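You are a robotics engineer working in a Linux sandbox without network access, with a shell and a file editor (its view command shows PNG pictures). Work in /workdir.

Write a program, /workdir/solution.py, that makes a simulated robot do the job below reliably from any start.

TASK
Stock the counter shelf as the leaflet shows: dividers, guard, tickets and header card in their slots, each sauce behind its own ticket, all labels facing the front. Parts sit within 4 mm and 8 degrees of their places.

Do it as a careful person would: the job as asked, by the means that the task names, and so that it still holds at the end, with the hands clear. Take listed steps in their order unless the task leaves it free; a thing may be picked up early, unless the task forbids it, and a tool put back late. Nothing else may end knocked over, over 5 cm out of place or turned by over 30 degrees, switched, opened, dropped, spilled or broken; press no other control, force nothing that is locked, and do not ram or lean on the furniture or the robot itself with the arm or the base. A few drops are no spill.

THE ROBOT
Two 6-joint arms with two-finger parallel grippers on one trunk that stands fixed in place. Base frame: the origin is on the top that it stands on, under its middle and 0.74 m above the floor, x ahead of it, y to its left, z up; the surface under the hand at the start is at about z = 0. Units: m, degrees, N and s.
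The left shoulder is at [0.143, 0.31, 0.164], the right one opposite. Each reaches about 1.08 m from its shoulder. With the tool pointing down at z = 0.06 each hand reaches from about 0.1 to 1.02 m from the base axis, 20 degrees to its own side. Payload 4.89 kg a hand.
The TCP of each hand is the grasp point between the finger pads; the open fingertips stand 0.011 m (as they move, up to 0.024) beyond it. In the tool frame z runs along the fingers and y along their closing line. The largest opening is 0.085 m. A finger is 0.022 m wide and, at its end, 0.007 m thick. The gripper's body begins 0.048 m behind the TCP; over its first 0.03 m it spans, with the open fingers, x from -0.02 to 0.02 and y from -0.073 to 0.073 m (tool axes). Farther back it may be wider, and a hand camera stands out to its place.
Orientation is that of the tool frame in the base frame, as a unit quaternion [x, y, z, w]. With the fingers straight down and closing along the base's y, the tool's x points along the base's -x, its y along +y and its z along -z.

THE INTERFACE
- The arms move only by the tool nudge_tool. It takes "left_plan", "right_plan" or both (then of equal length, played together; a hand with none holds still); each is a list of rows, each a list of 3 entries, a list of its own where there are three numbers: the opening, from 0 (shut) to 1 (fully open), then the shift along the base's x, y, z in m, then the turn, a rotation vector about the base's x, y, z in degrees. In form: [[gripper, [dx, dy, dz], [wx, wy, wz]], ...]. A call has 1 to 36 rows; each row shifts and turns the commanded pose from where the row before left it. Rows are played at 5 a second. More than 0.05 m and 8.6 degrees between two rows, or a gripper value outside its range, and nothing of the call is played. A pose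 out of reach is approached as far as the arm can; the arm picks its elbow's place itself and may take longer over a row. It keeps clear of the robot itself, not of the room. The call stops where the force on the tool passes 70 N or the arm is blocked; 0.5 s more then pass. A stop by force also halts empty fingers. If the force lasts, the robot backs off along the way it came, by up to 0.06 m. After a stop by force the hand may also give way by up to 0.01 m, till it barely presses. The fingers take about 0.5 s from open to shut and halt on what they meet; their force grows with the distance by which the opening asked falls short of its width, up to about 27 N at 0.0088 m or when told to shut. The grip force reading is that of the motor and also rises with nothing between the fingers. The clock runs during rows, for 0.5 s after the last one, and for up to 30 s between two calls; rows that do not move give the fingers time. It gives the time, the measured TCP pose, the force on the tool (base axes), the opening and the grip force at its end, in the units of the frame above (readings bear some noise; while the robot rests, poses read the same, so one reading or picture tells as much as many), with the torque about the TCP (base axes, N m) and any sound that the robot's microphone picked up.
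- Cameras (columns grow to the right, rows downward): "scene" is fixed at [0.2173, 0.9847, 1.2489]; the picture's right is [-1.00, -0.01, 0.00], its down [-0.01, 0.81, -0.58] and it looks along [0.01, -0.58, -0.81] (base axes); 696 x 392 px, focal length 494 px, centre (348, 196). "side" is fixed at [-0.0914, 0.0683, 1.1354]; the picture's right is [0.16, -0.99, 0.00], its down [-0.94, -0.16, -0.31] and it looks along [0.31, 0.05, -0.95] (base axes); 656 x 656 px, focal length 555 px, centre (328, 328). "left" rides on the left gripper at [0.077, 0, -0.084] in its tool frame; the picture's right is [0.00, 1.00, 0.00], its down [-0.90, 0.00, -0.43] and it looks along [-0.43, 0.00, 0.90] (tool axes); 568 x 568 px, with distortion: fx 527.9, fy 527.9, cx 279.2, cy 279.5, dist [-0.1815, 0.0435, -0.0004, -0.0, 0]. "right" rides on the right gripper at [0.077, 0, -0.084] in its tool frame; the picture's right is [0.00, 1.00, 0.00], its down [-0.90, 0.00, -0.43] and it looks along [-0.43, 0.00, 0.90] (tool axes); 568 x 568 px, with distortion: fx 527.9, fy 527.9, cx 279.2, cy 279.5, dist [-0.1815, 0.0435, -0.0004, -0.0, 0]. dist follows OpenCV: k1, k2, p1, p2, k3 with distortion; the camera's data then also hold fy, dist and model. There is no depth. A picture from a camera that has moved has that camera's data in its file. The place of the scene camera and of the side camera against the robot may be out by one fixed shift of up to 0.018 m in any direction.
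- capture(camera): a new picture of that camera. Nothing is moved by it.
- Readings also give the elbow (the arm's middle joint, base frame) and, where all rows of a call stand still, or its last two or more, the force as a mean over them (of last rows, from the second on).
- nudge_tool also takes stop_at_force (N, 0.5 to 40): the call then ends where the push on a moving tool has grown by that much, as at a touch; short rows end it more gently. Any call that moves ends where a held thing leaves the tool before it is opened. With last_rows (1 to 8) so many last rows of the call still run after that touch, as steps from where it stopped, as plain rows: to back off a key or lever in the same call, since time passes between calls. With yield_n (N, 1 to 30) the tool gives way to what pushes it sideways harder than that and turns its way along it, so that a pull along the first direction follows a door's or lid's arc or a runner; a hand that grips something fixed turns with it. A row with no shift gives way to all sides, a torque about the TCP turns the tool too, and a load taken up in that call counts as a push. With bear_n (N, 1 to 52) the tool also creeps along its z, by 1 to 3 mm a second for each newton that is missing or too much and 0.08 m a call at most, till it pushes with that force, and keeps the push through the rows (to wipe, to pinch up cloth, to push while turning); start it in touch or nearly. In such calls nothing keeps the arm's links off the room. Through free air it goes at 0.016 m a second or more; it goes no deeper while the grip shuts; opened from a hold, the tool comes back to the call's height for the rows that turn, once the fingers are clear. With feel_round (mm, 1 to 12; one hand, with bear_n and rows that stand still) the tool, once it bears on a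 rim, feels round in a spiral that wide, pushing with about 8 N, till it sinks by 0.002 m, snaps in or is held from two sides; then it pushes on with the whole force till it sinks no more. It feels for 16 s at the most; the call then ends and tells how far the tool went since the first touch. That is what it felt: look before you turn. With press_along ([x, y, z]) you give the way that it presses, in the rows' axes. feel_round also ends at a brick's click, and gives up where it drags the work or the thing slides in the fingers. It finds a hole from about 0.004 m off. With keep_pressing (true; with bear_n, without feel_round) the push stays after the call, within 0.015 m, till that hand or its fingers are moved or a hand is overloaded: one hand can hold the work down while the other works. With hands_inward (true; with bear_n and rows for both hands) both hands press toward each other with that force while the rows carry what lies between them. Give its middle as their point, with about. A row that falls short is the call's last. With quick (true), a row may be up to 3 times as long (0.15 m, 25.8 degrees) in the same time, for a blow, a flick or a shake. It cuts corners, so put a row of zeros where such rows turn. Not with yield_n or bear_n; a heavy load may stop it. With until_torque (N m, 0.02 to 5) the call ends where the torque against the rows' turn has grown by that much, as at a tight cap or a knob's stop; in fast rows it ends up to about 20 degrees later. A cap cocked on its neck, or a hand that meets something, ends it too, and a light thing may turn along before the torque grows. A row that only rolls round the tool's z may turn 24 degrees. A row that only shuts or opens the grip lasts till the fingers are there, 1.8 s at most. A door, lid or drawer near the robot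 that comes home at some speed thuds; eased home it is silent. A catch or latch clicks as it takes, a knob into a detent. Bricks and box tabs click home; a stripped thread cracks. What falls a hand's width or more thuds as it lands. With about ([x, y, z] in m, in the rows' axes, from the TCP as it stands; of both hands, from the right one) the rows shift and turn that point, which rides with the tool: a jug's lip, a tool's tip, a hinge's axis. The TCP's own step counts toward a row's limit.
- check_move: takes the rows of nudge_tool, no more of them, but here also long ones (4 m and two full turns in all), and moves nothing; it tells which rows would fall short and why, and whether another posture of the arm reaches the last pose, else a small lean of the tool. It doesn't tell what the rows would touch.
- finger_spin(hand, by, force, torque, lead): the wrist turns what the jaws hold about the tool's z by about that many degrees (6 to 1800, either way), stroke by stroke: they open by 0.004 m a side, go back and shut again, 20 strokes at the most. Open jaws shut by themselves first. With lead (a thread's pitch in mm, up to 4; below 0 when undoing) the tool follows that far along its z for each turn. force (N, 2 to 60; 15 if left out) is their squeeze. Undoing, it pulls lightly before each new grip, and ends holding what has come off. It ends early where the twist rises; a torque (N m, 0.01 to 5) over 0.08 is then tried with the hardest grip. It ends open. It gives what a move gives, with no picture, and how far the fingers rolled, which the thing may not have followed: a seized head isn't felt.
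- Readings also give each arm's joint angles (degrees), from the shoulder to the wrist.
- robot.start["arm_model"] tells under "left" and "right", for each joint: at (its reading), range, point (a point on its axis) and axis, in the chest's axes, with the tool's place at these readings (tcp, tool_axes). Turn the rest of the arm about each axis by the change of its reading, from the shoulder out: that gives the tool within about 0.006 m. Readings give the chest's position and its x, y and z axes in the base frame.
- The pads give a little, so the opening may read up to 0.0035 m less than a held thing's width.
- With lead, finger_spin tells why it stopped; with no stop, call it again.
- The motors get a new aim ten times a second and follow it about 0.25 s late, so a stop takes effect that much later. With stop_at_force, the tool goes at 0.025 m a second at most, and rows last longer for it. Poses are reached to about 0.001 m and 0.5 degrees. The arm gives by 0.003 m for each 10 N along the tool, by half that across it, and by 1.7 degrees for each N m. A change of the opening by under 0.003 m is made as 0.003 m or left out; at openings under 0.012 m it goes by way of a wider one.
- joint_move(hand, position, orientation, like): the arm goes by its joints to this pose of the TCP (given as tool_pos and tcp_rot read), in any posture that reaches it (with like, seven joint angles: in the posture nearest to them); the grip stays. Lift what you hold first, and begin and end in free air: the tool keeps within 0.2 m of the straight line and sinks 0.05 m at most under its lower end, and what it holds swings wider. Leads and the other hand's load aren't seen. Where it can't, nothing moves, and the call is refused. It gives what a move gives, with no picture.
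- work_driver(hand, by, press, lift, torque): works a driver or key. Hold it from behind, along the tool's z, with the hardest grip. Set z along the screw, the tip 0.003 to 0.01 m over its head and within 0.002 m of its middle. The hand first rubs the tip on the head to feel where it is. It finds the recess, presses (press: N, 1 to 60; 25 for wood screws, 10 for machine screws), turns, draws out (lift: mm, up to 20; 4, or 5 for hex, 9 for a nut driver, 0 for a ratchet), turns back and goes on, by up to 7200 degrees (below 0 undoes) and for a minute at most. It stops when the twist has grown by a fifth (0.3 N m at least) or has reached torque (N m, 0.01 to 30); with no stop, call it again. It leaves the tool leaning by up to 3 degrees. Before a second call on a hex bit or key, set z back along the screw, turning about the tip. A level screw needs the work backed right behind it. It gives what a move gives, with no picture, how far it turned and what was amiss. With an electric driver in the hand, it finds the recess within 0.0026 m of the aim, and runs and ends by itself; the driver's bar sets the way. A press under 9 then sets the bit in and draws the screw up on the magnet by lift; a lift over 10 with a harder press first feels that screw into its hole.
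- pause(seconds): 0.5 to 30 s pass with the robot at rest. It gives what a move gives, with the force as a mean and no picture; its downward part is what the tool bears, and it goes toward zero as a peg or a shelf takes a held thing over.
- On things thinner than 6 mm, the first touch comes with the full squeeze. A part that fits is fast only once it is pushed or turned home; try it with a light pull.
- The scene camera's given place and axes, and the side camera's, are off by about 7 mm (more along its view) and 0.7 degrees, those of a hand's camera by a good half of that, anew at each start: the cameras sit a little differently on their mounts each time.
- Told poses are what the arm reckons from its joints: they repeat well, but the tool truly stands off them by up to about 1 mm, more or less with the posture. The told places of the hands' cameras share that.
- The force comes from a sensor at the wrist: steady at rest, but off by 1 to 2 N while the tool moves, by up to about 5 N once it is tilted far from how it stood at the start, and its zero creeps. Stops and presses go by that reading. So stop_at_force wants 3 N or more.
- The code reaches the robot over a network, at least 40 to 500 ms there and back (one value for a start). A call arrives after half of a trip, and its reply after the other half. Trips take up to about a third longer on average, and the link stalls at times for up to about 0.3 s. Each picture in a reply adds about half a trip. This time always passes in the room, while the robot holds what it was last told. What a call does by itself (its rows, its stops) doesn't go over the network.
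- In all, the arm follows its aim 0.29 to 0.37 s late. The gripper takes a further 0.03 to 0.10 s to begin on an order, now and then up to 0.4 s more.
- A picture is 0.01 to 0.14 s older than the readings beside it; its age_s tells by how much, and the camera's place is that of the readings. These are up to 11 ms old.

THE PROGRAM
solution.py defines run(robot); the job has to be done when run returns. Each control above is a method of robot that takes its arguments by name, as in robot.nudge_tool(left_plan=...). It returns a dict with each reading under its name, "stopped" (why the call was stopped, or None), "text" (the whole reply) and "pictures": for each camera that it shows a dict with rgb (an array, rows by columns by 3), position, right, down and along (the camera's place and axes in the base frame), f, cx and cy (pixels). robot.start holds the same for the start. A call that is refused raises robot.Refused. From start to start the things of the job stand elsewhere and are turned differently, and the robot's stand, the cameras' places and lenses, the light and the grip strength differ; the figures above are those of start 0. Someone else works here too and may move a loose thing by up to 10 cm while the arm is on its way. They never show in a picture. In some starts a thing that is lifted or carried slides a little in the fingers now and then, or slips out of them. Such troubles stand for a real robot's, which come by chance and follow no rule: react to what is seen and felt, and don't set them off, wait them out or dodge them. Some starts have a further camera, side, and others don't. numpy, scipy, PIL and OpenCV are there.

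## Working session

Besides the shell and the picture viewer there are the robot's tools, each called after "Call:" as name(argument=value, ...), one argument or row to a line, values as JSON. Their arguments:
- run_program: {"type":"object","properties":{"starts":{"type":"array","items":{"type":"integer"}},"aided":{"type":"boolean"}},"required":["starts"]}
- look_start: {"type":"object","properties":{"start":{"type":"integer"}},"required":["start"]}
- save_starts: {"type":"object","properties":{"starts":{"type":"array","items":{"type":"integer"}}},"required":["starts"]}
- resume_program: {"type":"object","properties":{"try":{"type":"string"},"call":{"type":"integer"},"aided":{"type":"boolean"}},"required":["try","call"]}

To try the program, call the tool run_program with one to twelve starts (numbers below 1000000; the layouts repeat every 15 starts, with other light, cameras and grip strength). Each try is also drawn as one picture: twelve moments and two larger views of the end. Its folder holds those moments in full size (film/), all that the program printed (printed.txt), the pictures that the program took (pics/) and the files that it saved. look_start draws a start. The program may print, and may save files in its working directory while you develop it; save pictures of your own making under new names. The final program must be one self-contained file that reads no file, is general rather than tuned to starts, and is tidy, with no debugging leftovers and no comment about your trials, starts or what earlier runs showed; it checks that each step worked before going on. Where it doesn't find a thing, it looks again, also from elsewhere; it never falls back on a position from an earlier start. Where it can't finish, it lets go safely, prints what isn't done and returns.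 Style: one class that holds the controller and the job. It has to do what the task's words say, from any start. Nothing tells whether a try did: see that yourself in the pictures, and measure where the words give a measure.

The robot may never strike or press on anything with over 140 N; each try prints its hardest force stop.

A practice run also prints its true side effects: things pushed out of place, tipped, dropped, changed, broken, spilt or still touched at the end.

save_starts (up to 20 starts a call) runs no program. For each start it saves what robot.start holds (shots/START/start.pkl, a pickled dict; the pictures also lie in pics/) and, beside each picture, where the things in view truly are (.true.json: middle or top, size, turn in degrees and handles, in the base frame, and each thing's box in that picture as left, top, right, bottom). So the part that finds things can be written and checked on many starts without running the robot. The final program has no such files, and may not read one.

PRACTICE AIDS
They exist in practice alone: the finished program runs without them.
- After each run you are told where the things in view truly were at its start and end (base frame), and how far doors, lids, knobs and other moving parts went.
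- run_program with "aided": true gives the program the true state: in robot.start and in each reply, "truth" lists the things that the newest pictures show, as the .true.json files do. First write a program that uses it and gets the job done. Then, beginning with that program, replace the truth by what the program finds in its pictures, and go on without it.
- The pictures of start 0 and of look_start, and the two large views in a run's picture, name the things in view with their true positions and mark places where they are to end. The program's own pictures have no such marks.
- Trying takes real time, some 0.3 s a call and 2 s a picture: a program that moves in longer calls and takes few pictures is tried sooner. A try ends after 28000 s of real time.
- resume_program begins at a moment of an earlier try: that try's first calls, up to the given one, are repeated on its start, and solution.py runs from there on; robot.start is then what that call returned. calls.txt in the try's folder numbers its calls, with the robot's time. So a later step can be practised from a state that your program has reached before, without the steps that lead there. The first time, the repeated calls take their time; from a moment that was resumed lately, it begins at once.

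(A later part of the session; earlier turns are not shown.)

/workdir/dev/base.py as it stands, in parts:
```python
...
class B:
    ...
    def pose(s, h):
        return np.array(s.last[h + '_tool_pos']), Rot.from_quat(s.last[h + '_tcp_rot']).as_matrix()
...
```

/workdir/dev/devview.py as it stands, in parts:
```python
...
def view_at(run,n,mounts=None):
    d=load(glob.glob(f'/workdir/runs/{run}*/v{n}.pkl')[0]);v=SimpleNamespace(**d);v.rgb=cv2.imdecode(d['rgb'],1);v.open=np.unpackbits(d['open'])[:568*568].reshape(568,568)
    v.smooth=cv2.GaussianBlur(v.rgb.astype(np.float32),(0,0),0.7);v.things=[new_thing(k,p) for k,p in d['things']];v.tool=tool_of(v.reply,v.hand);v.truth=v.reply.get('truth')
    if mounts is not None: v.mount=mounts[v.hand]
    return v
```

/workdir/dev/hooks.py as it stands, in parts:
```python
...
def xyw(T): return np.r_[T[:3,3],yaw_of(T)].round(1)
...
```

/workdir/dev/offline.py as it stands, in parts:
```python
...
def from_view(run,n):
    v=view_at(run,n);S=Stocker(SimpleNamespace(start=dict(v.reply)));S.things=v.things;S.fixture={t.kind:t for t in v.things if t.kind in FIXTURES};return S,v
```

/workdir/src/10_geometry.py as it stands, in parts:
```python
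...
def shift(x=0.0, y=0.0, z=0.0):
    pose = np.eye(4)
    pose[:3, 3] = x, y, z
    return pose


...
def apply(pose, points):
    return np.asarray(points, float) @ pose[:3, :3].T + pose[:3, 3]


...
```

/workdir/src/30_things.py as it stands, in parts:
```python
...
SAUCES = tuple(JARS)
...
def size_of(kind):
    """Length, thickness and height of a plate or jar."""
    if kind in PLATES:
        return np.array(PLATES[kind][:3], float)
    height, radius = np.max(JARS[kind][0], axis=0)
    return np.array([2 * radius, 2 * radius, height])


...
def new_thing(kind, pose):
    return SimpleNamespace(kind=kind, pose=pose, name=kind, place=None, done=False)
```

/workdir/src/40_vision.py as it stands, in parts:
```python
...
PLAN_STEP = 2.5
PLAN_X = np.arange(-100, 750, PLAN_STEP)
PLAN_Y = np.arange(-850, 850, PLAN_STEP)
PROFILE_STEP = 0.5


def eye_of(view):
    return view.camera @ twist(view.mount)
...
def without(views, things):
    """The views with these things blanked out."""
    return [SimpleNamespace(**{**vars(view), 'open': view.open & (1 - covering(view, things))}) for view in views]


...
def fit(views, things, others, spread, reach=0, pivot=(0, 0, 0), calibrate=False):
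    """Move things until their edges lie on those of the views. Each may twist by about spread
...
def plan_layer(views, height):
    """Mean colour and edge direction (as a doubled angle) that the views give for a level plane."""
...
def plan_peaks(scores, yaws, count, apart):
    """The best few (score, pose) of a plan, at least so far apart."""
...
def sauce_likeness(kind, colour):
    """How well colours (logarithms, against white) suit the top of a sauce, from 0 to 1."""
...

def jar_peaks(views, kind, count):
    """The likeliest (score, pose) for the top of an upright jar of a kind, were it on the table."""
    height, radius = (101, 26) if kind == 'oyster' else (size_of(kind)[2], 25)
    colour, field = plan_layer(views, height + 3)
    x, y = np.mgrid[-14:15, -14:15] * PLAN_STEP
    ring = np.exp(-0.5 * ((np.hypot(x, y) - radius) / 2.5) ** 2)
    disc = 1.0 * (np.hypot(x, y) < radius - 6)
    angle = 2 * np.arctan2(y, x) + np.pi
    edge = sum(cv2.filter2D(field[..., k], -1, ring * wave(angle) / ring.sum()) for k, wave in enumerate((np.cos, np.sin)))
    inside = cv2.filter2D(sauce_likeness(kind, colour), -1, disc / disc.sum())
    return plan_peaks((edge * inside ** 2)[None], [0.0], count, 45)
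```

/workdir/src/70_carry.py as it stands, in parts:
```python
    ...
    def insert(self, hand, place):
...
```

```bash
cd /workdir; cat src/64_look* src/65_survey* src/70_carry*
```

```text
    # ---- looking

    def picture(self, hand):
        shot = self.robot.capture(camera=hand)['pictures'][hand]
        camera = np.eye(4)
        camera[:3] = np.c_[shot['right'], shot['down'], shot['along'], 1000 * np.array(shot['position'])]
        view = SimpleNamespace(rgb=shot['rgb'], smooth=cv2.GaussianBlur(shot['rgb'].astype(np.float32), (0, 0), 0.7),
                               camera=camera, mount=self.mount[hand], lens=shot['dist'], focal=shot['f'],
                               centre=np.array([shot['cx'], shot['cy']]))
        spheres = []
        for arm in HANDS:
            links, fingers = arm_spheres(arm, self.joints(arm)) * [1, 1, 1, 0.92], hand_spheres(round(self.opening(arm)))
            if arm == hand:
                links, fingers = links[:21], fingers[fingers[:, 0] < 40]
            spheres += [links, carry(self.tool(arm), fingers + [0, 0, 0, 2.5 if view.mount.any() else 5])]
        view.open = open_pixels(view, np.concatenate(spheres))
        view.white = np.percentile(view.smooth[view.open > 0].mean(1), 85)
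        return view

    def glance(self, hand, target):
        """Turn the wrist alone until its camera faces a point, and take a picture."""
        now = self.posture(hand)
        wrists = np.array(list(product(range(0, 141, 5), range(30, 151, 5), range(-165, 166, 15))))
        joints = np.c_[np.tile(now[:3], (len(wrists), 1)), wrists]
        poses = skeleton(hand, joints)[3]
        eyes = poses @ CAMERA @ turn(y=6)
        astray = unit(target - eyes[:, :3, 3]) - eyes[:, :3, 2]
        cost = 100 * dot(astray, astray) + poses[:, 2, 1] ** 2 + (1 + poses[:, 2, 2]) ** 2 + ((wrists[:, 2] - now[5]) / 500) ** 2
        for goal in joints[np.argsort(cost)[:40]]:
            way = np.r_[[now], joint_line(now, goal)]
            room = self.room(hand, way, **self.setting(hand))
            if room.min() >= min(room[0], ROOMY / 2):
                self.follow(hand, way)
                break
        return self.picture(hand)

    def blocked(self, hand, joints, target, skip):
        """For which postures something stands between the hand's camera and a point."""
        eyes = (skeleton(hand, joints)[3] @ CAMERA)[:, :3, 3]
        hidden = np.zeros(len(eyes), bool)
        for links in (arm_spheres(hand, joints)[:, :21], arm_spheres(OTHER[hand], self.joints(OTHER[hand]))):
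            hidden |= (segment_distance(links[..., :3], eyes[:, None], target) < links[..., 3] + 15).any(1)
        for thing in self.things:
            if thing is not skip:
                back = invert(thing.pose)
                hidden |= hides(thing.kind, apply(back, eyes), apply(back, target))
        return hidden

    def look(self, hand, target, distance, yaws=None, slant=CAMERA_SLANT, subject=None, idle=None):
        """A picture of a point from about this distance and slant, along one of some yaws; or None.
        The subject does not count as hiding the point; idle is a posture that the other arm needs next."""
        wishes = np.array(list(product(range(-180, 180, 15), (-20, -10, 0, 10), (1, 1.25, 1.6))), float)
        wishes[:, 0] += yaws[0] if yaws else 0
        poses = np.array([gaze(target, yaw, slant + more, distance * times) for yaw, more, times in wishes])
        joints = joints_for(hand, poses)
        room = self.room(hand, joints, high=True, **self.setting(hand))
        if idle is not None:
            room = np.minimum(room, self.room(hand, joints, idle=idle, **self.setting(hand)))
        fits = room > ROOMY / 2
        wishes, poses, joints = wishes[fits], poses[fits], joints[fits]
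        cost = np.abs(wishes[:, 1]) / 12 + 4 * wishes[:, 2] + np.abs(joints - self.posture(hand)).max(1, initial=0) / 150
        cost += 5 * self.blocked(hand, joints, target, subject)
        if yaws:
            cost += np.abs(wrap(wishes[:, :1] - yaws)).min(1) / 25
        for _ in range(min(len(cost), 8)):
            pose = poses[cost.argmin()]
            if self.travel(hand, pose):
                return self.picture(hand)
            cost += 5 * (np.linalg.norm(poses[:, :3, 3] - pose[:3, 3], axis=1) < 90)
        return None

    def look_round(self, thing, point, distance, yaws, slant=CAMERA_SLANT):
        """Pictures of a point of a thing along each of some yaws of the thing, by the nearer hand."""
        target = apply(thing.pose, point)
        hand = 'left' if target[1] > 0 else 'right'
        require(self.park(OTHER[hand]), 'an arm cannot get out of the way')
        self.set_grip(hand, FULL_OPENING)
        views = [self.look(hand, target, distance, [yaw_of(thing.pose) + yaw], slant, thing) for yaw in yaws]
        require(any(views), f'no view of the {thing.name}')
        return [view for view in views if view]

    def refit(self, views, thing, spread, reach=8, pivot=(0, 0, 0)):
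        """Fit a thing to views; gives the share of its edges that match, or 0 where too few show."""
        (count, match), = fit(views, [thing], self.things, spread, reach, pivot)
        return match if count > 10 else 0.0

    def tie_to_shelf(self, view):
        """Shift a view's camera so that the shelf shows where it is known to be."""
        known = self.shelf.pose
        match = self.refit([view], self.shelf, [2, 2, 1, 0.15, 0.15, 0.4], 10)
        view.camera, self.shelf.pose = known @ invert(self.shelf.pose) @ view.camera, known
        return match

    def calibrate(self, hand):
        """Learn how a hand's camera sits, from the shelf as it shows from all round and from its own shut fingers."""
        heading = yaw_of(self.shelf.pose)
        views = [self.look(hand, apply(self.shelf.pose, [-15, y, 60]), distance, [heading + yaw], subject=self.shelf)
                 for y, distance, yaw in ((0, 340, 135), (60, 215, 75), (0, 300, 0), (-60, 215, -75), (0, 340, -135))]
        views = [view for view in views if view]
        require(len(views) > 2, 'too few views of the shelf')
        for reach in (12, 0):
            (_, match), = fit(views, [self.shelf], self.things, [3, 3, 0.2, 0.02, 0.02, 0.5], reach, calibrate=True)
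        require(match > 0.5, 'cannot make out the shelf')
        self.set_grip(hand, 0)
        self.mount[hand][0] -= finger_offset(self.picture(hand), self.tool(hand))
    # ---- taking stock of the counter

    def find_fixture(self, kind, views):
        parts, yaws, least = SOUGHT[kind]
        scores = plan_scores(without(views, self.things), parts, yaws)
        for score, pose in plan_peaks(scores, yaws, 4, 60):
            thing = new_thing(kind, pose @ parts[0][1])
            if kind == 'shelf':
                for mount in self.mount.values():
                    mount[:] = 0
                (count, match), = fit(views, [thing], [], [4, 4, 0.3, 0, 0, 1], 12, calibrate=True)
            else:
                (count, match), = fit(views, [thing], self.things, [8, 8, 0, 0, 0, 2], 16)
            if score > 0.8 * scores.max() and count > 300 and match > least:
                return thing
        return None

    def find_jars(self, views):
        views = without(views, [self.fixture['shelf'], self.fixture['leaflet']])
        jars = []
        for kind in SAUCES:
            peaks = [(score, new_thing(kind, pose @ shift(z=4))) for score, pose in jar_peaks(views, kind, 4) if score > 0.1]
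            peaks = [peak for peak in peaks if distance_to(self.fixture['tray'], peak[1].pose[:3, 3]) < 100]
            found = [jar for _, jar in peaks]
            matches = fit(views, found, self.things + found, [5, 5, 0, 0, 0, 0], 10) if found else []
            jars += [jar for jar, (_, match) in zip(found, matches) if match > 0.42][:2]
        return jars if len(jars) == 2 * len(SAUCES) else None

    def survey(self):
        """Find everything from high above. The shoulders keep still until it is known what stands round them."""
        def rise(lean, elbow):
            for hand in HANDS:
                now = self.posture(hand)
                self.follow(hand, np.r_[[now], joint_line(now, np.r_[now[0], lean, elbow, lean + elbow, 90, now[5]])])

        def seek(what, finder):
            for lean, elbow, x in ((-4, 50, 400), (-20, 85, 200), (5, 45, 600), (None, None, None)):
                found = finder()
                if found:
                    return found
                if x is None:
                    raise RuntimeError(f'cannot find the {what}')
                rise(lean, elbow)
                views.extend(self.glance(hand, np.array([x, y, 40])) for hand in HANDS for y in (-350, 0, 350))

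        rise(*HIGH)
        views = [self.glance(hand, np.array([x, SIDE[hand] * y, 40])) for hand in HANDS
                 for x, y in ((290, 400), (290, 130), (290, -140), (290, -420), (560, -330))]
        for kind in FIXTURES:
            self.fixture[kind] = seek(kind, lambda: self.find_fixture(kind, views))
            self.things.append(self.fixture[kind])
        self.things += seek('sauces', lambda: self.find_jars(views))
        self.things += [new_thing(kind, self.fixture['rack'].pose @ pose) for kind, pose in SOUGHT['rack'][0][1:]]
        return views
    # ---- taking and placing one thing

    def holds(self, hand, thing):
        return abs(self.opening(hand) - size_of(thing.kind)[1]) < (1.2 if thing.kind in PLATES else 5)

    def take(self, hand, thing, grasp):
        require(self.park(OTHER[hand]), 'an arm cannot get out of the way')
        self.set_grip(hand, opening_for(thing.kind))
        way = self.way_up(hand, thing.pose @ grasp, **self.setting(hand))
        require(self.travel(hand, skeleton(hand, way[:6][-1])[3]), f'no way to the {thing.name}')
        spread = [0.5, 1.5, 0.3, 1, 0, 1] if thing.kind in PLATES else [2.5, 2.5, 0.3, 0, 0, 0]
        require(self.refit([self.picture(hand)], thing, spread, 12) > 0.3, f'the {thing.name} is not where it was')
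        require(self.creep(hand, shift(z=40) @ thing.pose @ grasp, 8) and self.creep(hand, thing.pose @ grasp, 6),
                f'the fingers meet something at the {thing.name}')
        self.set_grip(hand, 0)
        require(self.holds(hand, thing), f'the fingers miss the {thing.name}')
        self.load[hand] = thing, squared(invert(thing.pose) @ self.tool(hand))

    def bring(self, hand, goal, height):
        """Carry what a hand holds to some height over a pose."""
        thing, grasp = self.load[hand]
        require(self.creep(hand, shift(z=20) @ self.aim[hand], 15), f'the {thing.name} does not come free')
        arrived = self.travel(hand, shift(z=height) @ goal @ grasp)
        require(self.holds(hand, thing), f'the {thing.name} has slipped out')
        require(arrived, f'no way with the {thing.name}')

    def regrasp(self, hand):
        """Take the held thing's pose, as it was just measured, for how it sits in the fingers."""
        thing = self.load[hand][0]
        self.load[hand] = thing, invert(thing.pose) @ self.tool(hand)
        return self.load[hand][1]

    def let_go(self, hand):
        thing, self.load[hand] = self.load[hand][0], None
        self.set_grip(hand, opening_for(thing.kind))
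        way = self.way_up(hand, self.aim[hand], **self.setting(hand))
        self.creep(hand, skeleton(hand, way[:6][-1])[3], 10)

    def sight_plate(self, hand, place):
        """Measure the shelf from over a held plate, and with the other hand's camera how the plate is held."""
        plate, grasp = self.load[hand]
        length, _, height = size_of(plate.kind)
        self.refit([self.picture(hand)], self.shelf, [1.5, 1.5, 0.3, 0, 0, 0.3], 10)
        self.set_grip(OTHER[hand], FULL_OPENING)
        faces = [yaw_of(plate.pose) + 90] + [yaw_of(plate.pose) - 90] * (plate.kind != 'ticket')
        side = self.look(OTHER[hand], plate.pose[:3, 3], 230 + 0.6 * length, faces, 55, plate,
                         joints_for(hand, self.shelf.pose @ place @ grasp))
        require(side and self.tie_to_shelf(side) > 0.3, f'no view of the {plate.name}')
        match = self.refit([side], plate, [4, 0, 4, 0, 4, 0], 40, (grasp[0, 3], 0, height))
        require(match > 0.3, f'cannot make out the {plate.name}')
        self.regrasp(hand)

    def push_home(self, hand, goal):
        """Lower what a hand holds until it bears. Tells whether that was at the depth of its place."""
        thing = self.load[hand][0]
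        free = self.creep(hand, shift(z=(goal - thing.pose)[2, 3] - 4) @ self.aim[hand], 3, 1.5)
        return not free and abs((thing.pose - goal)[2, 3]) < 3

    def seat_plate(self, hand, goal):
        plate, grasp = self.load[hand]
        self.creep(hand, shift(z=HOVER[plate.kind] - 6) @ goal @ grasp)
        for _ in range(2):
            if self.push_home(hand, goal):
                return True
            self.play(hand, [self.aim[hand]], rest=1, bear_n=6, feel_round=3, press_along=[0, 0, -1])
            self.aim[hand] = self.tool(hand)
        return self.push_home(hand, goal)

    def seat_ticket(self, hand, goal):
        """Find the pocket by leaning the ticket on its back, which stands higher than the pane in front."""
        grasp = self.load[hand][1]
        for along in (0, 1.2, -1.2):
            start = goal @ shift(along, -1.5, 18)
            self.creep(hand, start @ shift(z=8) @ grasp)
            if self.creep(hand, start @ grasp, 3, 1) and not self.creep(hand, start @ shift(y=5) @ grasp, 3, 0.5) \
                    and self.push_home(hand, goal):
                return True
            self.lift_to(hand, goal, 26)
        return False

    def lift_to(self, hand, goal, height):
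        self.creep(hand, shift(z=height + (goal - self.load[hand][0].pose)[2, 3]) @ self.aim[hand], 15)

    def insert(self, hand, place):
        plate = self.load[hand][0]
        seat = self.seat_ticket if plate.kind == 'ticket' else self.seat_plate
        for attempt in range(4):
            require(attempt < 3, f'the {plate.name} does not go into its slot')
            self.sight_plate(hand, place)
            goal = self.shelf.pose @ place
            if seat(hand, goal):
                break
            self.lift_to(hand, goal, HOVER[plate.kind])
        self.let_go(hand)
        side = self.picture(OTHER[hand])
        self.tie_to_shelf(side)
        plate.pose = goal
        require(self.refit([side], plate, [2, 0.3, 2, 1, 1.5, 0.2], 15) > 0.5, f'cannot make out the {plate.name}')

    def set_down(self, hand, place):
        jar = self.load[hand][0]
        view = self.picture(hand)
        self.refit([view], self.shelf, [1, 1, 0.3, 0, 0, 0.3])
        self.refit([view], jar, [1.5, 1.5, 1.5, 2, 2, 0], 30, (0, 0, self.load[hand][1][2, 3]))
        goal, grasp = self.shelf.pose @ place, self.regrasp(hand)
        require(self.creep(hand, shift(z=HOVER[jar.kind] - 5) @ goal @ grasp) and self.creep(hand, shift(z=10) @ goal @ grasp),
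                f'the {jar.name} meets something')
        self.creep(hand, shift(z=-6) @ goal @ grasp, 4, 1.5)
        require(abs((jar.pose - goal)[2, 3]) < 5, f'the {jar.name} does not come to stand')
        self.let_go(hand)
        jar.pose = stand(*jar.pose[:2, 3], yaw_of(jar.pose), goal[2, 3])
        self.refit([self.picture(hand)], jar, [2, 2, 0, 0, 0, 0], 12)

    def deliver(self, thing, place, plan):
        self.take(plan.hand, thing, plan.grasp)
        self.bring(plan.hand, self.shelf.pose @ place, HOVER[thing.kind])
        if thing.kind in PLATES:
            self.insert(plan.hand, place)
        else:
            self.set_down(plan.hand, place)
        move, spin = step_between(self.shelf.pose @ place, thing.pose)
        thing.done = np.linalg.norm(move) < 3 and np.linalg.norm(spin) < 6
```

```bash
cd /workdir; cat dev/hooks.py dev/x3.py dev/build.py dev/lg.py dev/common.py dev/devview.py dev/show.py dev/offline.py; ls runs | tail -30; ls shots | head -50; df -h . | tail -1; ps aux | grep -v grep | grep -E "load|sleep" | head
```

```text
import pickle
np.set_printoptions(precision=2,suppress=True,linewidth=170)
LOG=open('log.txt','w')
def log(*a): print(*a,file=LOG,flush=True)
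def xyw(T): return np.r_[T[:3,3],yaw_of(T)].round(1)
_pic=Stocker.picture;NP=[0]
def picture(self,hand):
    v=_pic(self,hand);v.n=NP[0];NP[0]+=1
    d={k:x for k,x in vars(v).items() if k!='smooth'};d.update(hand=hand,reply={k:x for k,x in self.reply.items() if k not in('pictures','arm_model')},things=[(t.kind,t.pose) for t in self.things],load=self.load[hand] and (self.load[hand][0].kind,self.load[hand][1]))
    d['open']=np.packbits(d['open']);d['rgb']=cv2.imencode('.png',d['rgb'])[1]
    pickle.dump(d,open(f'v{v.n}.pkl','wb'));log('pic',v.n,hand,'t',self.reply['t']);return v
Stocker.picture=picture
_play=Stocker.play
def play(self,hand,poses,rest=2,**o):
    r=_play(self,hand,poses,rest,**o);m,w=step_between(poses[-1],self.tool(hand))
    log(f' play {hand[0]} n{len(poses)} t{self.reply["t"]:.0f}',poses[-1][:3,3].round(1),'err',m.round(1),w.round(2),'F',self.force(hand).round(1),'T',self.reply[hand+'_torque'],f'op {self.opening(hand):.1f}',o or '',(self.reply['stopped'] or '').replace('the force on the tool changed by as much as was asked','touch').split('; the commanded')[0],[l for l in self.reply['text'].split('\n') if 'sound' in l or 'short' in l] or '')
    return r
Stocker.play=play
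def true_of(S,t):
    c=apply(t.pose,[0,0,size_of(t.kind)[2]/2]);L=[x for x in S.reply.get('truth',[]) if t.kind in x['name'] and ('ticket' in x['name'])==(t.kind=='ticket')]
    if not L: return None
    x=min(L,key=lambda x:np.linalg.norm(1000*np.array(x['centre'])-c));return (c-1000*np.array(x['centre'])).round(1),round(wrap(yaw_of(t.pose)-x['yaw']),1),x['tilt']
import time,resource
def rel_truth(S,t,tag):
    print(tag,t.kind,true_of(S,t),file=LOG)
for name in ('sight_plate','take','set_down','insert'):
    def wrapf(f,name=name):
        def g(self,hand,*a):
            t=a[0] if name=='take' else self.load[hand][0];log('>',name,t.kind)
            if name in('sight_plate','set_down'): g0=self.load[hand][1]
            r=f(self,hand,*a)
            if name=='sight_plate':
                d=untwist(g0@invert(self.load[hand][1]));log('  grasp change',d)
                if np.abs(d).max()>2: print('slide?',t.kind,d.round(1),NP[0])
            log('<',name,t.kind,true_of(self,t));return r
        return g
    setattr(Stocker,name,wrapf(getattr(Stocker,name)))
_refit=Stocker.refit
def refit(self,views,thing,spread,reach=8,pivot=(0,0,0)):
    b=thing.pose.copy();m=_refit(self,views,thing,spread,reach,pivot);log('  refit',[v.n for v in views],thing.kind,round(m,2),untwist(invert(b)@thing.pose));return m
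Stocker.refit=refit
def run(robot):
    S=Stocker(robot);S.survey();al=S.things;rack=S.fixture['rack'];tray=S.fixture['tray'];Pl=al[-9:];J=al[4:12]
    for h in HANDS: S.park(h)
    for h in HANDS: S.calibrate(h);log('mount',h,S.mount[h],'shelf',xyw(S.shelf.pose));S.park(h)
    S.look_round(S.fixture['leaflet'],[135,0,75],260,[90],45)
    V=S.look_round(rack,[0,100,30],330,(-90,0,90,180));S.refit(V,rack,[4,4,0,0,0,1]);log(fit(V,Pl,al,[3,1,.3,1,0,1],reach=8))
    V=S.look_round(tray,[0,0,40],330,(-135,-45,45,135),28);log(fit(V,J,al,[3,3,0,0,0,0],reach=8))
    for j in J:
        a,lead=best_turn(sum(label_scores(v,j,al) for v in V));j.pose=j.pose@turn(z=a);tr=true_of(S,j);log(j.kind,a,lead,tr)
        if tr and np.abs(tr[0]).max()<15 and abs(tr[1])>8: j.pose=j.pose@turn(z=-tr[1])
    for t,p in zip(Pl,DIVIDER_PLACES+[GUARD_PLACE,HEADER_PLACE]+TICKET_PLACES): t.place=p
    JJ=[]
    for n,k in list(enumerate(SAUCES))[::-1]:
        for j,p in zip([j for j in J if j.kind==k],JAR_PLACES[n]): j.place=p;JJ.append(j)
    o=''
    for grp in(Pl[:3]+[Pl[4],Pl[3]],Pl[5:],JJ):
        while grp:
            for t in grp:
                p=S.plan_carry(t,t.pose,S.shelf.pose@t.place)
                if p: break
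            grp[:]=[g for g in grp if g is not t]
            if not p: o+=f'{t.kind}:noplan ';continue
            try: S.deliver(t,t.place,p);o+=f'{t.kind[:3]}:{int(t.done)} '
            except RuntimeError as e:
                o+=f'[{e} pic{NP[0]}] ';log('!!',e);S.picture(p.hand);S.picture(OTHER[p.hand]);log('TRUTH',[(x['name'][6:16],x['centre'],x['yaw'],x['tilt']) for x in S.reply['truth']])
                if S.load[p.hand]: S.let_go(p.hand)
                else: S.creep(p.hand,shift(z=60)@S.aim[p.hand],15)
    print(o.replace(':1',''),round(time.process_time()),'cpu',resource.getrusage(0).ru_maxrss//1024,'MB')
    for h in HANDS: S.park(h)
import sys,glob
parts=[open(f).read() for f in sorted(glob.glob('/workdir/src/*.py'))]
out=parts[0]
for p in parts[1:]: out+=('\n' if p.startswith('    ') else '\n\n')+p
for f in sys.argv[1:]: out+='\n\n'+open(f).read()
open('/workdir/solution.py','w').write(out)
compile(out,'solution.py','exec')
# lg.py run start from_pic to_pic [width]
import sys,glob,re
a=sys.argv[1:];L=open(glob.glob(f'/workdir/runs/{a[0]}_start{a[1]}/log.txt')[0]).read().split('\n');on=False
for l in L:
    if l.startswith(f'pic {a[2]} '): on=True
    if on and not l.startswith('TRUTH'):
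        l=re.sub(r'np\.float\d+\(([^)]*)\)',r'\1',l).replace('array','').replace("'stop_at_force'",'sf').replace('stopped in ','').replace(' hand','').replace('approached as far as the arm can','');print(re.sub(r' +',' ',l).replace('[ ','[').replace('-0. ','0 ').replace('0. ','0 ')[:int(a[4]) if len(a)>4 else 210])
    if l.startswith(f'pic {a[3]} '): break
import sys,glob,pickle,time;sys.path.insert(0,'/workdir/dev')
from mont import mont
def src(*pats): return '\n\n'.join(open(f).read() for f in sorted(sum((glob.glob('/workdir/src/'+p) for p in pats),[])))
def load(p): return pickle.load(open(p,'rb'))
def survey_dir(s): return [d for r in('009','010','011') for d in glob.glob(f'/workdir/runs/{r}_start{s}')][0]
def setup(g,*pats):
    exec(src(*pats),g); g['np'].set_printoptions(precision=2,suppress=True,linewidth=170)
    exec(open('/workdir/dev/devview.py').read(),g)
def tool_of(L,h):
    T=np.eye(4);T[:3,:3]=Rotation.from_quat(L[h+'_tcp_rot']).as_matrix();T[:3,3]=1000*np.array(L[h+'_tool_pos']);return T
def old_view(f,hand,mounts):
    d=load(f);p=d['pic'];L=d['last'];cam=np.eye(4);cam[:3]=np.c_[p['right'],p['down'],p['along'],1000*np.array(p['position'])]
    v=SimpleNamespace(rgb=p['rgb'],camera=cam,mount=mounts[hand],lens=p['dist'],focal=p['f'],centre=np.array([p['cx'],p['cy']]),hand=hand,truth=d['truth'],last=L)
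    v.smooth=cv2.GaussianBlur(v.rgb.astype(np.float32),(0,0),0.7);S=[]
    for h in HANDS:
        for a,b,r in arm_capsules(h,np.delete(L[h+'_joint angles'],2))[:(5 if h==hand else 8)]: S+=[np.r_[c,.85*r] for c in np.linspace(a,b,int(np.linalg.norm(b-a)/25)+1)]
        H=hand_spheres(round(1000*L[h+'_opening']));H=H[H[:,0]<40] if h==hand else H
        S+=list(np.c_[apply(tool_of(L,h),H[:,:3]),H[:,3]+2.5])
    v.open=open_pixels(v,np.array(S));v.white=np.percentile(v.smooth[v.open>0].mean(1),85)
    return v
def overlay(v,things,sc=1.5,mask=True):
    im=(255*(v.rgb[...,::-1]/255.)**.75).astype(np.uint8)
    if mask: im[v.open==0,1]=np.minimum(im[v.open==0,1].astype(int)+50,255)
    im=cv2.resize(im,None,fx=sc,fy=sc,interpolation=cv2.INTER_CUBIC)
    for t in things:
        P,W=edge_samples(t.kind,apply(invert(t.pose),eye_of(v)[:3,3]));P=apply(t.pose,P)
        for q in project(v,P[in_sight(v,P,[o for o in things if o is not t])]): cv2.circle(im,tuple(np.rint(((q+.5)*sc-.5)*8).astype(int)),6,(0,0,255) if t.kind not in('hot pot','header') else (255,255,0),-1,cv2.LINE_AA,3)
    return im[::-1,::-1].copy()
def xyw(T): return np.r_[T[:3,3],yaw_of(T)].round(1)
def view_at(run,n,mounts=None):
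    d=load(glob.glob(f'/workdir/runs/{run}*/v{n}.pkl')[0]);v=SimpleNamespace(**d);v.rgb=cv2.imdecode(d['rgb'],1);v.open=np.unpackbits(d['open'])[:568*568].reshape(568,568)
    v.smooth=cv2.GaussianBlur(v.rgb.astype(np.float32),(0,0),0.7);v.things=[new_thing(k,p) for k,p in d['things']];v.tool=tool_of(v.reply,v.hand);v.truth=v.reply.get('truth')
    if mounts is not None: v.mount=mounts[v.hand]
    return v
# show.py run cols width [-r] n n n   (-r: raw)
import sys;sys.path.insert(0,'/workdir/dev')
from common import *
setup(globals(),'[0-4]*.py')
a=sys.argv[1:];raw='-r' in a;a=[x for x in a if x!='-r'];V=[view_at(a[0],n) for n in a[3:]]
mont([overlay(v,[] if raw else v.things,max(1,int(a[2])/568),not raw) for v in V],'/tmp/m.png',int(a[1]),int(a[2]),a[3:])
import sys;sys.path.insert(0,'/workdir/dev')
from common import *
setup(globals(),'[0-4]*.py','[6-8]*.py')
def world(s):
    w=load(f'/workdir/dev/w{s}.pkl');S=Stocker(SimpleNamespace(start=dict(w['last'])));F=w['fix']
    if s==10: F['leaflet']=stand(550,-480,-90)@LEAFLET_LEAN
    S.things=[new_thing(k,p) for k,p in F.items()];S.fixture={t.kind:t for t in S.things};H=F['shelf'];job=[]
    pl=DIVIDER_PLACES+[GUARD_PLACE,HEADER_PLACE]+TICKET_PLACES
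    for (k,x,y,a,_),p in zip(HOLDERS,pl):
        t=new_thing(k,F['rack']@stand(x,y,a,8));t.place=H@p;job.append(t)
    J=[]
    for t in w['truth']:
        for k in SAUCES:
            if k in t['name'] and 'small' in t['name']: J.append(new_thing(k,stand(*1000*np.array(t['centre'][:2]),t['yaw'],4)))
    cells=[apply(F['tray'],[x,y,4]) for x in(-78,0,78) for y in(-78,0,78)];free=[c for c in cells if min(np.linalg.norm(c-j.pose[:3,3]) for j in J)>30]
    oy=[j for j in J if j.kind=='oyster'][0];c=min(free,key=lambda c:apply(invert(F['tray']),c)[1]);J.append(new_thing('oyster',stand(c[0],c[1],77*s,4)))
    for n,k in list(enumerate(SAUCES))[::-1]:
        for j,p in zip([j for j in J if j.kind==k],JAR_PLACES[n]): j.place=H@p;job.append(j)
    S.things+=job
    return S,job
def put(S,h,q):
    T=skeleton(h,q)[3];S.reply[h+'_joint angles']=np.insert(q,2,0);S.reply[h+'_tool_pos']=T[:3,3]/1000;S.reply[h+'_tcp_rot']=Rotation.from_matrix(T[:3,:3]).as_quat()
if __name__=='__main__':
  for s in map(int,sys.argv[1:]):
    S,job=world(s);t0=time.time();o=f'{s}: park {S.parking("left")[0]:.0f} {S.parking("right")[0]:.0f} '
    for grp in(job[:5],job[5:9],job[9:]):
        while grp:
            for t in grp:
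                for h in HANDS: put(S,h,S.parking(h))
                p=S.plan_carry(t,t.pose,t.place)
                if p: break
            if p:
                o+=f'{t.kind[:3]}:{p.hand[0]}{180-tilt_of(p.grasp):.0f}({p.cost:.0f}) ';put(S,p.hand,joints_for(p.hand,shift(z=100)@t.place@p.grasp))
            else: t=grp[0];o+=f'{t.kind[:3]}:FAIL@{xyw(t.pose)[[0,1,3]].round()} '
            t.pose=t.place;grp[:]=[g for g in grp if g is not t]
    print(o,round(time.time()-t0),flush=True)
def from_view(run,n):
    v=view_at(run,n);S=Stocker(SimpleNamespace(start=dict(v.reply)));S.things=v.things;S.fixture={t.kind:t for t in v.things if t.kind in FIXTURES};return S,v
009_start4
010_start0
010_start1
010_start11
010_start12
010_start13
010_start2
010_start3
010_start5
010_start6
010_start7
010_start8
010_start9
011_start14
012_start1
013_start3
014_start3
015_start3
016_start3
017_start1
018_start0
018_start10
018_start11
018_start12
018_start14
018_start2
018_start4
018_start7
018_start8
018_start9
0
1
10
11
12
13
14
15
16
17
18
19
2
3
4
5
6
7
8
9
/dev/vda        252G  3.1G   79G   4% /
agent     4929  0.0  0.0   7696  3436 ?        S    16:05   0:00 sleep 30
```

View /workdir/start0/pics/000_side.png

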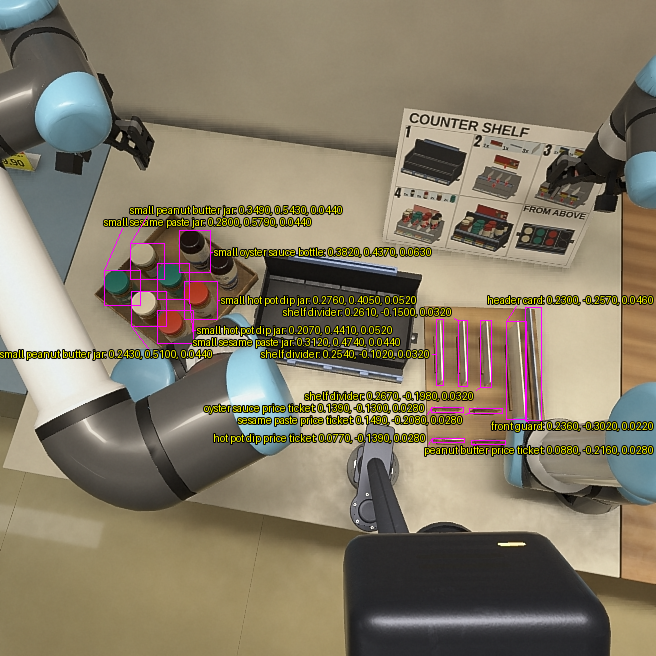

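```bash
cd /workdir; pkill -f "load.txt"; ls runs/018_start4 | grep -v '^v' ; ls runs/018_start0; cat runs/018_start0/printed.txt | tail -20
```

```text
calls.txt
film
film.png
log.txt
pics
printed.txt
solution.py
calls.txt
film
film.png
log.txt
pics
printed.txt
solution.py
v0.pkl
v1.pkl
v10.pkl
v11.pkl
v12.pkl
v13.pkl
v14.pkl
v15.pkl
v16.pkl
v17.pkl
v18.pkl
v19.pkl
v2.pkl
v20.pkl
v21.pkl
v22.pkl
v23.pkl
v24.pkl
v25.pkl
v26.pkl
v27.pkl
v3.pkl
v4.pkl
v5.pkl
v6.pkl
v7.pkl
v8.pkl
v9.pkl
Traceback (most recent call last):
  File "solution.py", line 1389, in run
    S=Stocker(robot);S.survey();al=S.things;rack=S.fixture['rack'];tray=S.fixture['tray'];Pl=al[-9:];J=al[4:12]
                     ~~~~~~~~^^
  File "solution.py", line 1217, in survey
    self.things += seek('sauces', lambda: self.find_jars(views))
                   ~~~~^^^^^^^^^^^^^^^^^^^^^^^^^^^^^^^^^^^^^^^^^
  File "solution.py", line 1207, in seek
    raise RuntimeError(f'cannot find the {what}')
RuntimeError: cannot find the sauces
```

```bash
cd /workdir; cat > /tmp/a.py <<'E'
import sys;sys.path.insert(0,'/workdir/dev')
from offline import *
for run in ('018_start0','018_start7'):
    S,v=from_view(run,12);V=[view_at(run,n) for n in range(10)]
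    M={x.hand:x.mount for x in (view_at(run,10),view_at(run,13))}
    for x in V: x.mount=M[x.hand]
    print(run,M,[(t.kind,xyw(t.pose)) for t in S.things])
    tr={}
    for n in range(28):
        for t in view_at(run,n).truth or []:
            if 'small' in t['name']: tr[tuple(t['centre'])]=t['name']
    print(tr)
    views=without(V,[S.fixture['shelf'],S.fixture['leaflet']])
    for kind in SAUCES:
        peaks=[(score,new_thing(kind,pose@shift(z=4))) for score,pose in jar_peaks(views,kind,4)]
        found=[j for s,j in peaks if s>.1];m=fit(views,found,S.things+found,[5,5,0,0,0,0],10) if found else []
        print(kind,[(round(s,2),xyw(j.pose)[:2]) for s,j in peaks],np.round(m,2).tolist())
E
python3 /tmp/a.py; python3 dev/show.py 018_start0 3 500 0 1 7 8 9 4
```

```text
018_start0 {'left': array([ 1.11, -0.56, -2.83,  0.18, -0.11,  0.21]), 'right': array([-0.23,  0.63, -2.03, -0.05,  0.31, -0.12])} [('shelf', array([287.4, 119.9,  -0.1,  -0. ])), ('rack', array([ 235.1, -298.5,    0. ,    8.2])), ('tray', array([315.8, 475.3,  -0. , -27.7])), ('leaflet', array([ 497.3, -159.9,    4.4,  -89.8]))]
{(0.28, 0.579, 0.044): 'small sesame paste jar', (0.243, 0.51, 0.044): 'small peanut butter jar', (0.207, 0.441, 0.052): 'small hot pot dip jar', (0.349, 0.543, 0.044): 'small peanut butter jar', (0.312, 0.474, 0.044): 'small sesame paste jar', (0.276, 0.405, 0.052): 'small hot pot dip jar', (0.382, 0.437, 0.063): 'small oyster sauce bottle'}
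peanut [(0.73, array([348.1, 542.5])), (0.69, array([242.7, 510.3])), (0.25, array([288.7, 345.7])), (0.23, array([ 654.9, -449.6]))] [[517.0, 0.62], [519.0, 0.74], [590.0, 0.32], [149.0, 0.12]]
sesame [(0.67, array([279.3, 579.4])), (0.58, array([312. , 473.3])), (0.02, array([ 332.5, -657.5])), (0.01, array([ 257.5, -660. ]))] [[438.0, 0.78], [603.0, 0.68]]
hot pot [(0.58, array([275.3, 404.7])), (0.42, array([206. , 441.4])), (0.05, array([200., 840.])), (0.0, array([340., 370.]))] [[766.0, 0.77], [595.0, 0.81]]
oyster [(0.17, array([-91.5,  -5.5])), (0.11, array([381.8, 436.6])), (0.09, array([350. , 377.5])), (0.07, array([ 7.5, -2.5]))] [[396.0, 0.31], [686.0, 0.73]]
018_start7 {'left': array([-1.93,  1.36, -1.66, -0.49, -0.21, -0.  ]), 'right': array([ 2.91,  2.79,  1.44, -0.47, -0.32,  0.57])} [('shelf', array([ 337.6, -130.6,   -0.1,   -0. ])), ('rack', array([ 323.1, -553.6,   -0. ,  -14.6])), ('tray', array([255.9, 222. ,   0. ,   4.1])), ('leaflet', array([ 552.5, -476.3,   -0. ,  -92.5]))]
{(0.169, 0.293, 0.044): 'small sesame paste jar', (0.175, 0.215, 0.044): 'small peanut butter jar', (0.181, 0.137, 0.052): 'small hot pot dip jar', (0.247, 0.299, 0.044): 'small peanut butter jar', (0.253, 0.221, 0.044): 'small sesame paste jar', (0.259, 0.143, 0.052): 'small hot pot dip jar', (0.331, 0.227, 0.063): 'small oyster sauce bottle'}
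peanut [(0.77, array([245.9, 299.3])), (0.76, array([174.2, 215.5])), (0.21, array([714.3, 432. ])), (0.19, array([713.6, 476.1]))] [[666.0, 0.66], [853.0, 0.67], [331.0, 0.1], [244.0, 0.09]]
sesame [(0.73, array([251.3, 222.4])), (0.72, array([167.6, 293.9])), (0.02, array([ 292.5, -840. ])), (0.01, array([ 372.5, -840. ]))] [[702.0, 0.55], [658.0, 0.66]]
hot pot [(0.64, array([257.7, 144.4])), (0.61, array([178.8, 137.7])), (0.21, array([238.7, 654. ])), (0.0, array([330. , 227.5]))] [[1040.0, 0.68], [1063.0, 0.73], [472.0, 0.23]]
oyster [(0.25, array([331.2, 227.7])), (0.19, array([-87.4,   9.2])), (0.13, array([54.7, -1.1])), (0.1, array([-11.,  -0.]))] [[823.0, 0.65], [238.0, 0.31], [956.0, 0.32], [453.0, 0.44]]
```

View /tmp/m.png

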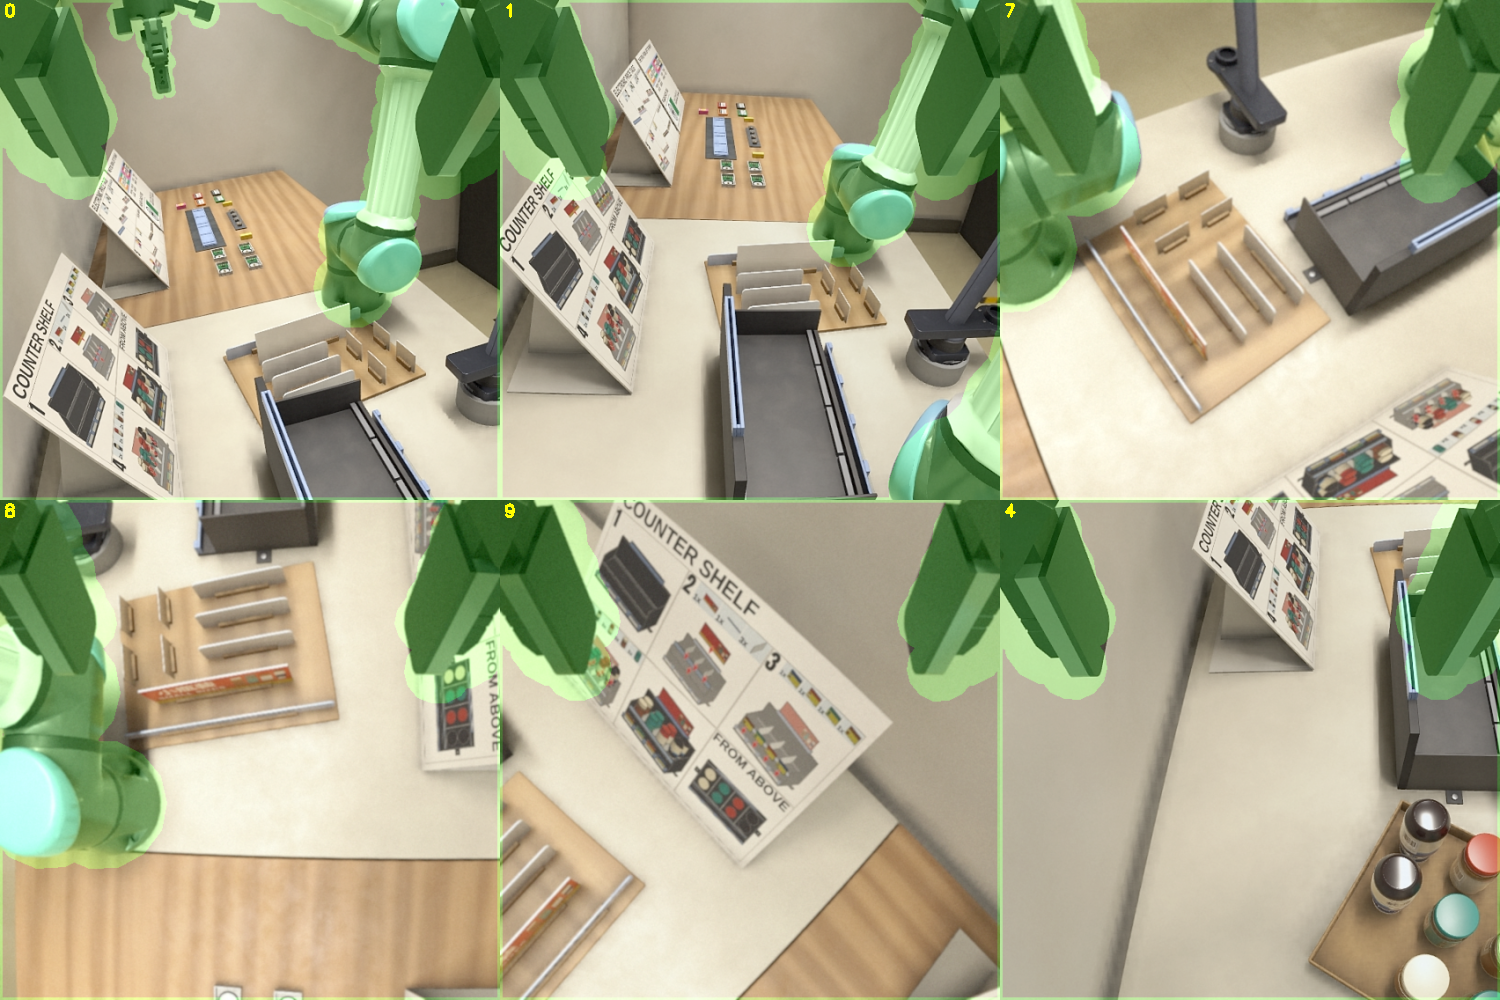

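```bash
cd /workdir; python3 - <<'E'
import re
p='src/40_vision.py';s=open(p).read()
old=s[s.index('def jar_peaks'):]
new='''def jar_peaks(views, kind, count, middle, radius):
    """The likeliest (score, pose) for an upright jar of a kind within a radius of a point and at its level."""
    height = 101 if kind == 'oyster' else size_of(kind)[2]
    colour, field = plan_layer(views, middle[2] + height)
    x, y = np.mgrid[-14:15, -14:15] * PLAN_STEP
    ring = np.exp(-0.5 * ((np.hypot(x, y) - 25.5) / 2.5) ** 2)
    disc = 1.0 * (np.hypot(x, y) < 21)
    angle = 2 * np.arctan2(y, x) + np.pi
    edge = sum(cv2.filter2D(field[..., k], -1, ring * wave(angle) / ring.sum()) for k, wave in enumerate((np.cos, np.sin)))
    inside = cv2.filter2D(sauce_likeness(kind, colour), -1, disc / disc.sum())
    near = np.hypot(PLAN_X[:, None] - middle[0], PLAN_Y - middle[1]) < radius
    peaks = plan_peaks((edge * np.minimum(inside / GLARE.get(kind, 1), 1) ** 2 * near)[None], [0.0], count, 45)
    return [(score, shift(z=middle[2]) @ pose) for score, pose in peaks]
'''
s=s.replace(old,new).replace("PROFILE_STEP = 0.5\n","PROFILE_STEP = 0.5\n# The share of a glossy top that keeps its colour under the lamps.\nGLARE = {'oyster': 0.6}\n")
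open(p,'w').write(s)
E
cat > /tmp/a.py <<'E'
import sys;sys.path.insert(0,'/workdir/dev')
from offline import *
for run in ['017_start1']+[f'018_start{s}' for s in (0,7,2,4,8,9,10,11,12,14)]:
    S,v=from_view(run,12);V=[view_at(run,n) for n in range(10)]
    M={x.hand:x.mount for x in [view_at(run,n) for n in range(22,9,-1)]}
    for x in V: x.mount=M[x.hand]
    views=without(V,[S.fixture['shelf'],S.fixture['leaflet']]);o=run+' '
    for kind in SAUCES:
        peaks=[(score,new_thing(kind,pose)) for score,pose in jar_peaks(views,kind,3,apply(S.fixture['tray'].pose,[0,0,4]),150)]
        found=[j for s,j in peaks if s>.05];m=fit(views,found,S.things[:4]+found,[5,5,0,0,0,0],10) if found else []
        o+=kind[:3]+' '+' '.join(f'{s:.2f}/{x[1]:.2f}' for (s,j),x in zip(peaks,m))+' | '
    print(o)
E
python3 /tmp/a.py
```

```text
017_start1 pea 0.79/0.72 0.61/0.71 0.12/0.16 | ses 0.73/0.66 0.69/0.78 | hot 0.58/0.72 0.56/0.73 | oys 0.68/0.78 0.67/0.82 | 
018_start0 pea 0.71/0.62 0.66/0.74 0.24/0.33 | ses 0.66/0.77 0.57/0.68 | hot 0.52/0.77 0.39/0.81 | oys 0.31/0.80 0.26/0.78 0.08/0.23 | 
018_start7 pea 0.75/0.66 0.75/0.67 0.18/0.26 | ses 0.71/0.66 0.71/0.55 | hot 0.61/0.68 0.58/0.73 | oys 0.70/0.74 0.25/0.77 | 
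018_start2 pea 0.76/0.82 0.69/0.88 0.21/0.28 | ses 0.71/0.65 0.70/0.77 | hot 0.57/0.79 0.56/0.85 | oys 0.68/0.85 0.63/0.83 | 
018_start4 pea 0.67/0.75 0.44/0.71 0.11/0.18 | ses 0.72/0.78 0.68/0.76 | hot 0.65/0.77 0.45/0.82 0.06/0.43 | oys 0.59/0.88 0.57/0.85 0.20/0.49 | 
018_start8 pea 0.82/0.60 0.60/0.57 0.15/0.26 | ses 0.71/0.61 0.70/0.57 | hot 0.65/0.63 0.59/0.62 | oys 0.68/0.65 0.63/0.71 | 
018_start9 pea 0.80/0.57 0.57/0.52 0.11/0.15 | ses 0.71/0.57 0.65/0.64 | hot 0.62/0.63 0.59/0.69 | oys 0.67/0.70 0.65/0.77 | 
018_start10 pea 0.76/0.78 0.74/0.85 0.13/0.27 | ses 0.71/0.66 0.69/0.71 | hot 0.66/0.62 0.63/0.66 | oys 0.64/0.78 0.39/0.75 | 
018_start11 pea 0.74/0.66 0.58/0.63 0.11/0.18 | ses 0.67/0.63 0.67/0.65 | hot 0.62/0.74 0.58/0.70 | oys 0.68/0.76 0.67/0.78 | 
018_start12 pea 0.74/0.66 0.69/0.63 0.18/0.28 | ses 0.72/0.55 0.68/0.66 | hot 0.59/0.59 0.59/0.65 | oys 0.69/0.67 0.56/0.67 | 
018_start14 pea 0.72/0.61 0.69/0.58 0.13/0.28 | ses 0.68/0.53 0.66/0.46 | hot 0.63/0.67 0.58/0.59 | oys 0.67/0.70 0.65/0.67 | 
```

```bash
cd /workdir; for d in runs/018_start*; do echo $d; grep -v Traceback $d/printed.txt | tail -1 | cut -c1-900; done; grep -h "would meet" runs/01[78]*/log.txt | cut -c1-330 | head -20
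```

```text
runs/018_start0
RuntimeError: cannot find the sauces
runs/018_start10
div div div hea gua [an arm cannot get out of the way pic57] [an arm cannot get out of the way pic59] tic ticket:noplan oys oys:0 hot hot ses ses pea pea  62 cpu 265 MB
runs/018_start11
div [the divider has slipped out pic36] hea gua divider:noplan tic [an arm cannot get out of the way pic54] [an arm cannot get out of the way pic56] tic oys oys:0 hot hot ses ses pea pea  56 cpu 262 MB
runs/018_start12
div:0 div div:0 hea [the guard does not go into its slot pic54] ticket:noplan ticket:noplan ticket:noplan ticket:noplan [an arm cannot get out of the way pic56] [an arm cannot get out of the way pic58] [an arm cannot get out of the way pic60] [an arm cannot get out of the way pic62] [an arm cannot get out of the way pic64] [an arm cannot get out of the way pic66] pea pea  55 cpu 263 MB
runs/018_start14
div div div hea gua [the ticket does not go into its slot pic62] tic [an arm cannot get out of the way pic68] [the ticket does not go into its slot pic77] oys oys hot:0 hot ses ses pea pea  58 cpu 265 MB
runs/018_start2
div div div [an arm cannot get out of the way pic43] guard:noplan tic [the ticket does not go into its slot pic60] tic tic oys oys:0 hot hot ses ses pea pea  59 cpu 264 MB
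runs/018_start4
div div div hea gua tic tic tic tic oys oys:0 hot:0 hot ses ses pea pea  61 cpu 269 MB
runs/018_start7
RuntimeError: cannot find the sauces
runs/018_start8
div div div hea gua tic tic tic [an arm cannot get out of the way pic65] oys oys:0 hot hot ses ses pea pea  58 cpu 266 MB
runs/018_start9
div div div hea gua [an arm cannot get out of the way pic51] [an arm cannot get out of the way pic53] [an arm cannot get out of the way pic55] ticket:noplan oys oys:0 [the hot pot does not come to stand pic65] hot ses ses pea pea  54 cpu 261 MB
 play l n37 t362 [-99.  290.  687.8] err [ 395.  -213.5 -239.9] [-21.1    9.88   7.99] F [-1.3  0.   0.2] T [0.06, -0.12, 0.07] op 85.3   ['left hand out of reach, approached as far as the arm can: row 15 (row 15: the arm would meet the other arm; short by 0.022 m and 2.0 degrees)']
 play r n13 t364 [337.9  20.4 217.1] err [ -0.5  -0.4 -56.3] [-0.   -0.11  0.  ] F [ 0.   0.5 -1. ] T [-0.1, 0.01, 0.0] op 14.0 {'stop_at_force': 15}  ['right hand out of reach, approached as far as the arm can: row 2 (row 2: the arm would meet the other arm; short by 0.005 m and 0.0 degrees)']
 play r n25 t629 [140.9 -70.5 158.4] err [-167.1   27.1  362.4] [-17.99   8.48  42.38] F [-0.3  0.9 -0.9] T [-0.09, -0.04, -0.02] op 85.3   ["right hand out of reach, approached as far as the arm can: row 11 (row 11: the arm would meet the robot's body; short by 0.034 m and 4.0 degrees)"]
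 play r n38 t821 [ -99.  -290.   687.8] err [ 91.  250.2 -93.7] [  3.1   -4.9  -44.88] F [-0.1 -0.8  0. ] T [0.1, -0.01, 0.02] op 13.9   ["right hand out of reach, approached as far as the arm can: row 30 (row 30: the arm would meet the robot's body; short by 0.037 m and 6.0 degrees)"]
 play l n34 t791 [-99.  290.  687.8] err [  98.6 -239.   -97.1] [ 2.27 -7.53 -4.9 ] F [0.2 0.  0.8] T [0.0, 0.04, 0.0] op 13.9   ["left hand out of reach, approached as far as the arm can: row 25 (row 25: the arm would meet the robot's body; short by 0.006 m and 0.0 degrees)"]
 play l n26 t603 [-99.  290.  687.8] err [  97.5 -246.2 -127.2] [-8.67 -9.65 64.73] F [-1.6  0.3  1.4] T [0.02, -0.22, 0.01] op 84.7   ["left hand out of reach, approached as far as the arm can: row 11 (row 11: the arm would meet the robot's body; short by 0.01 m and 2.0 degrees)"]
```

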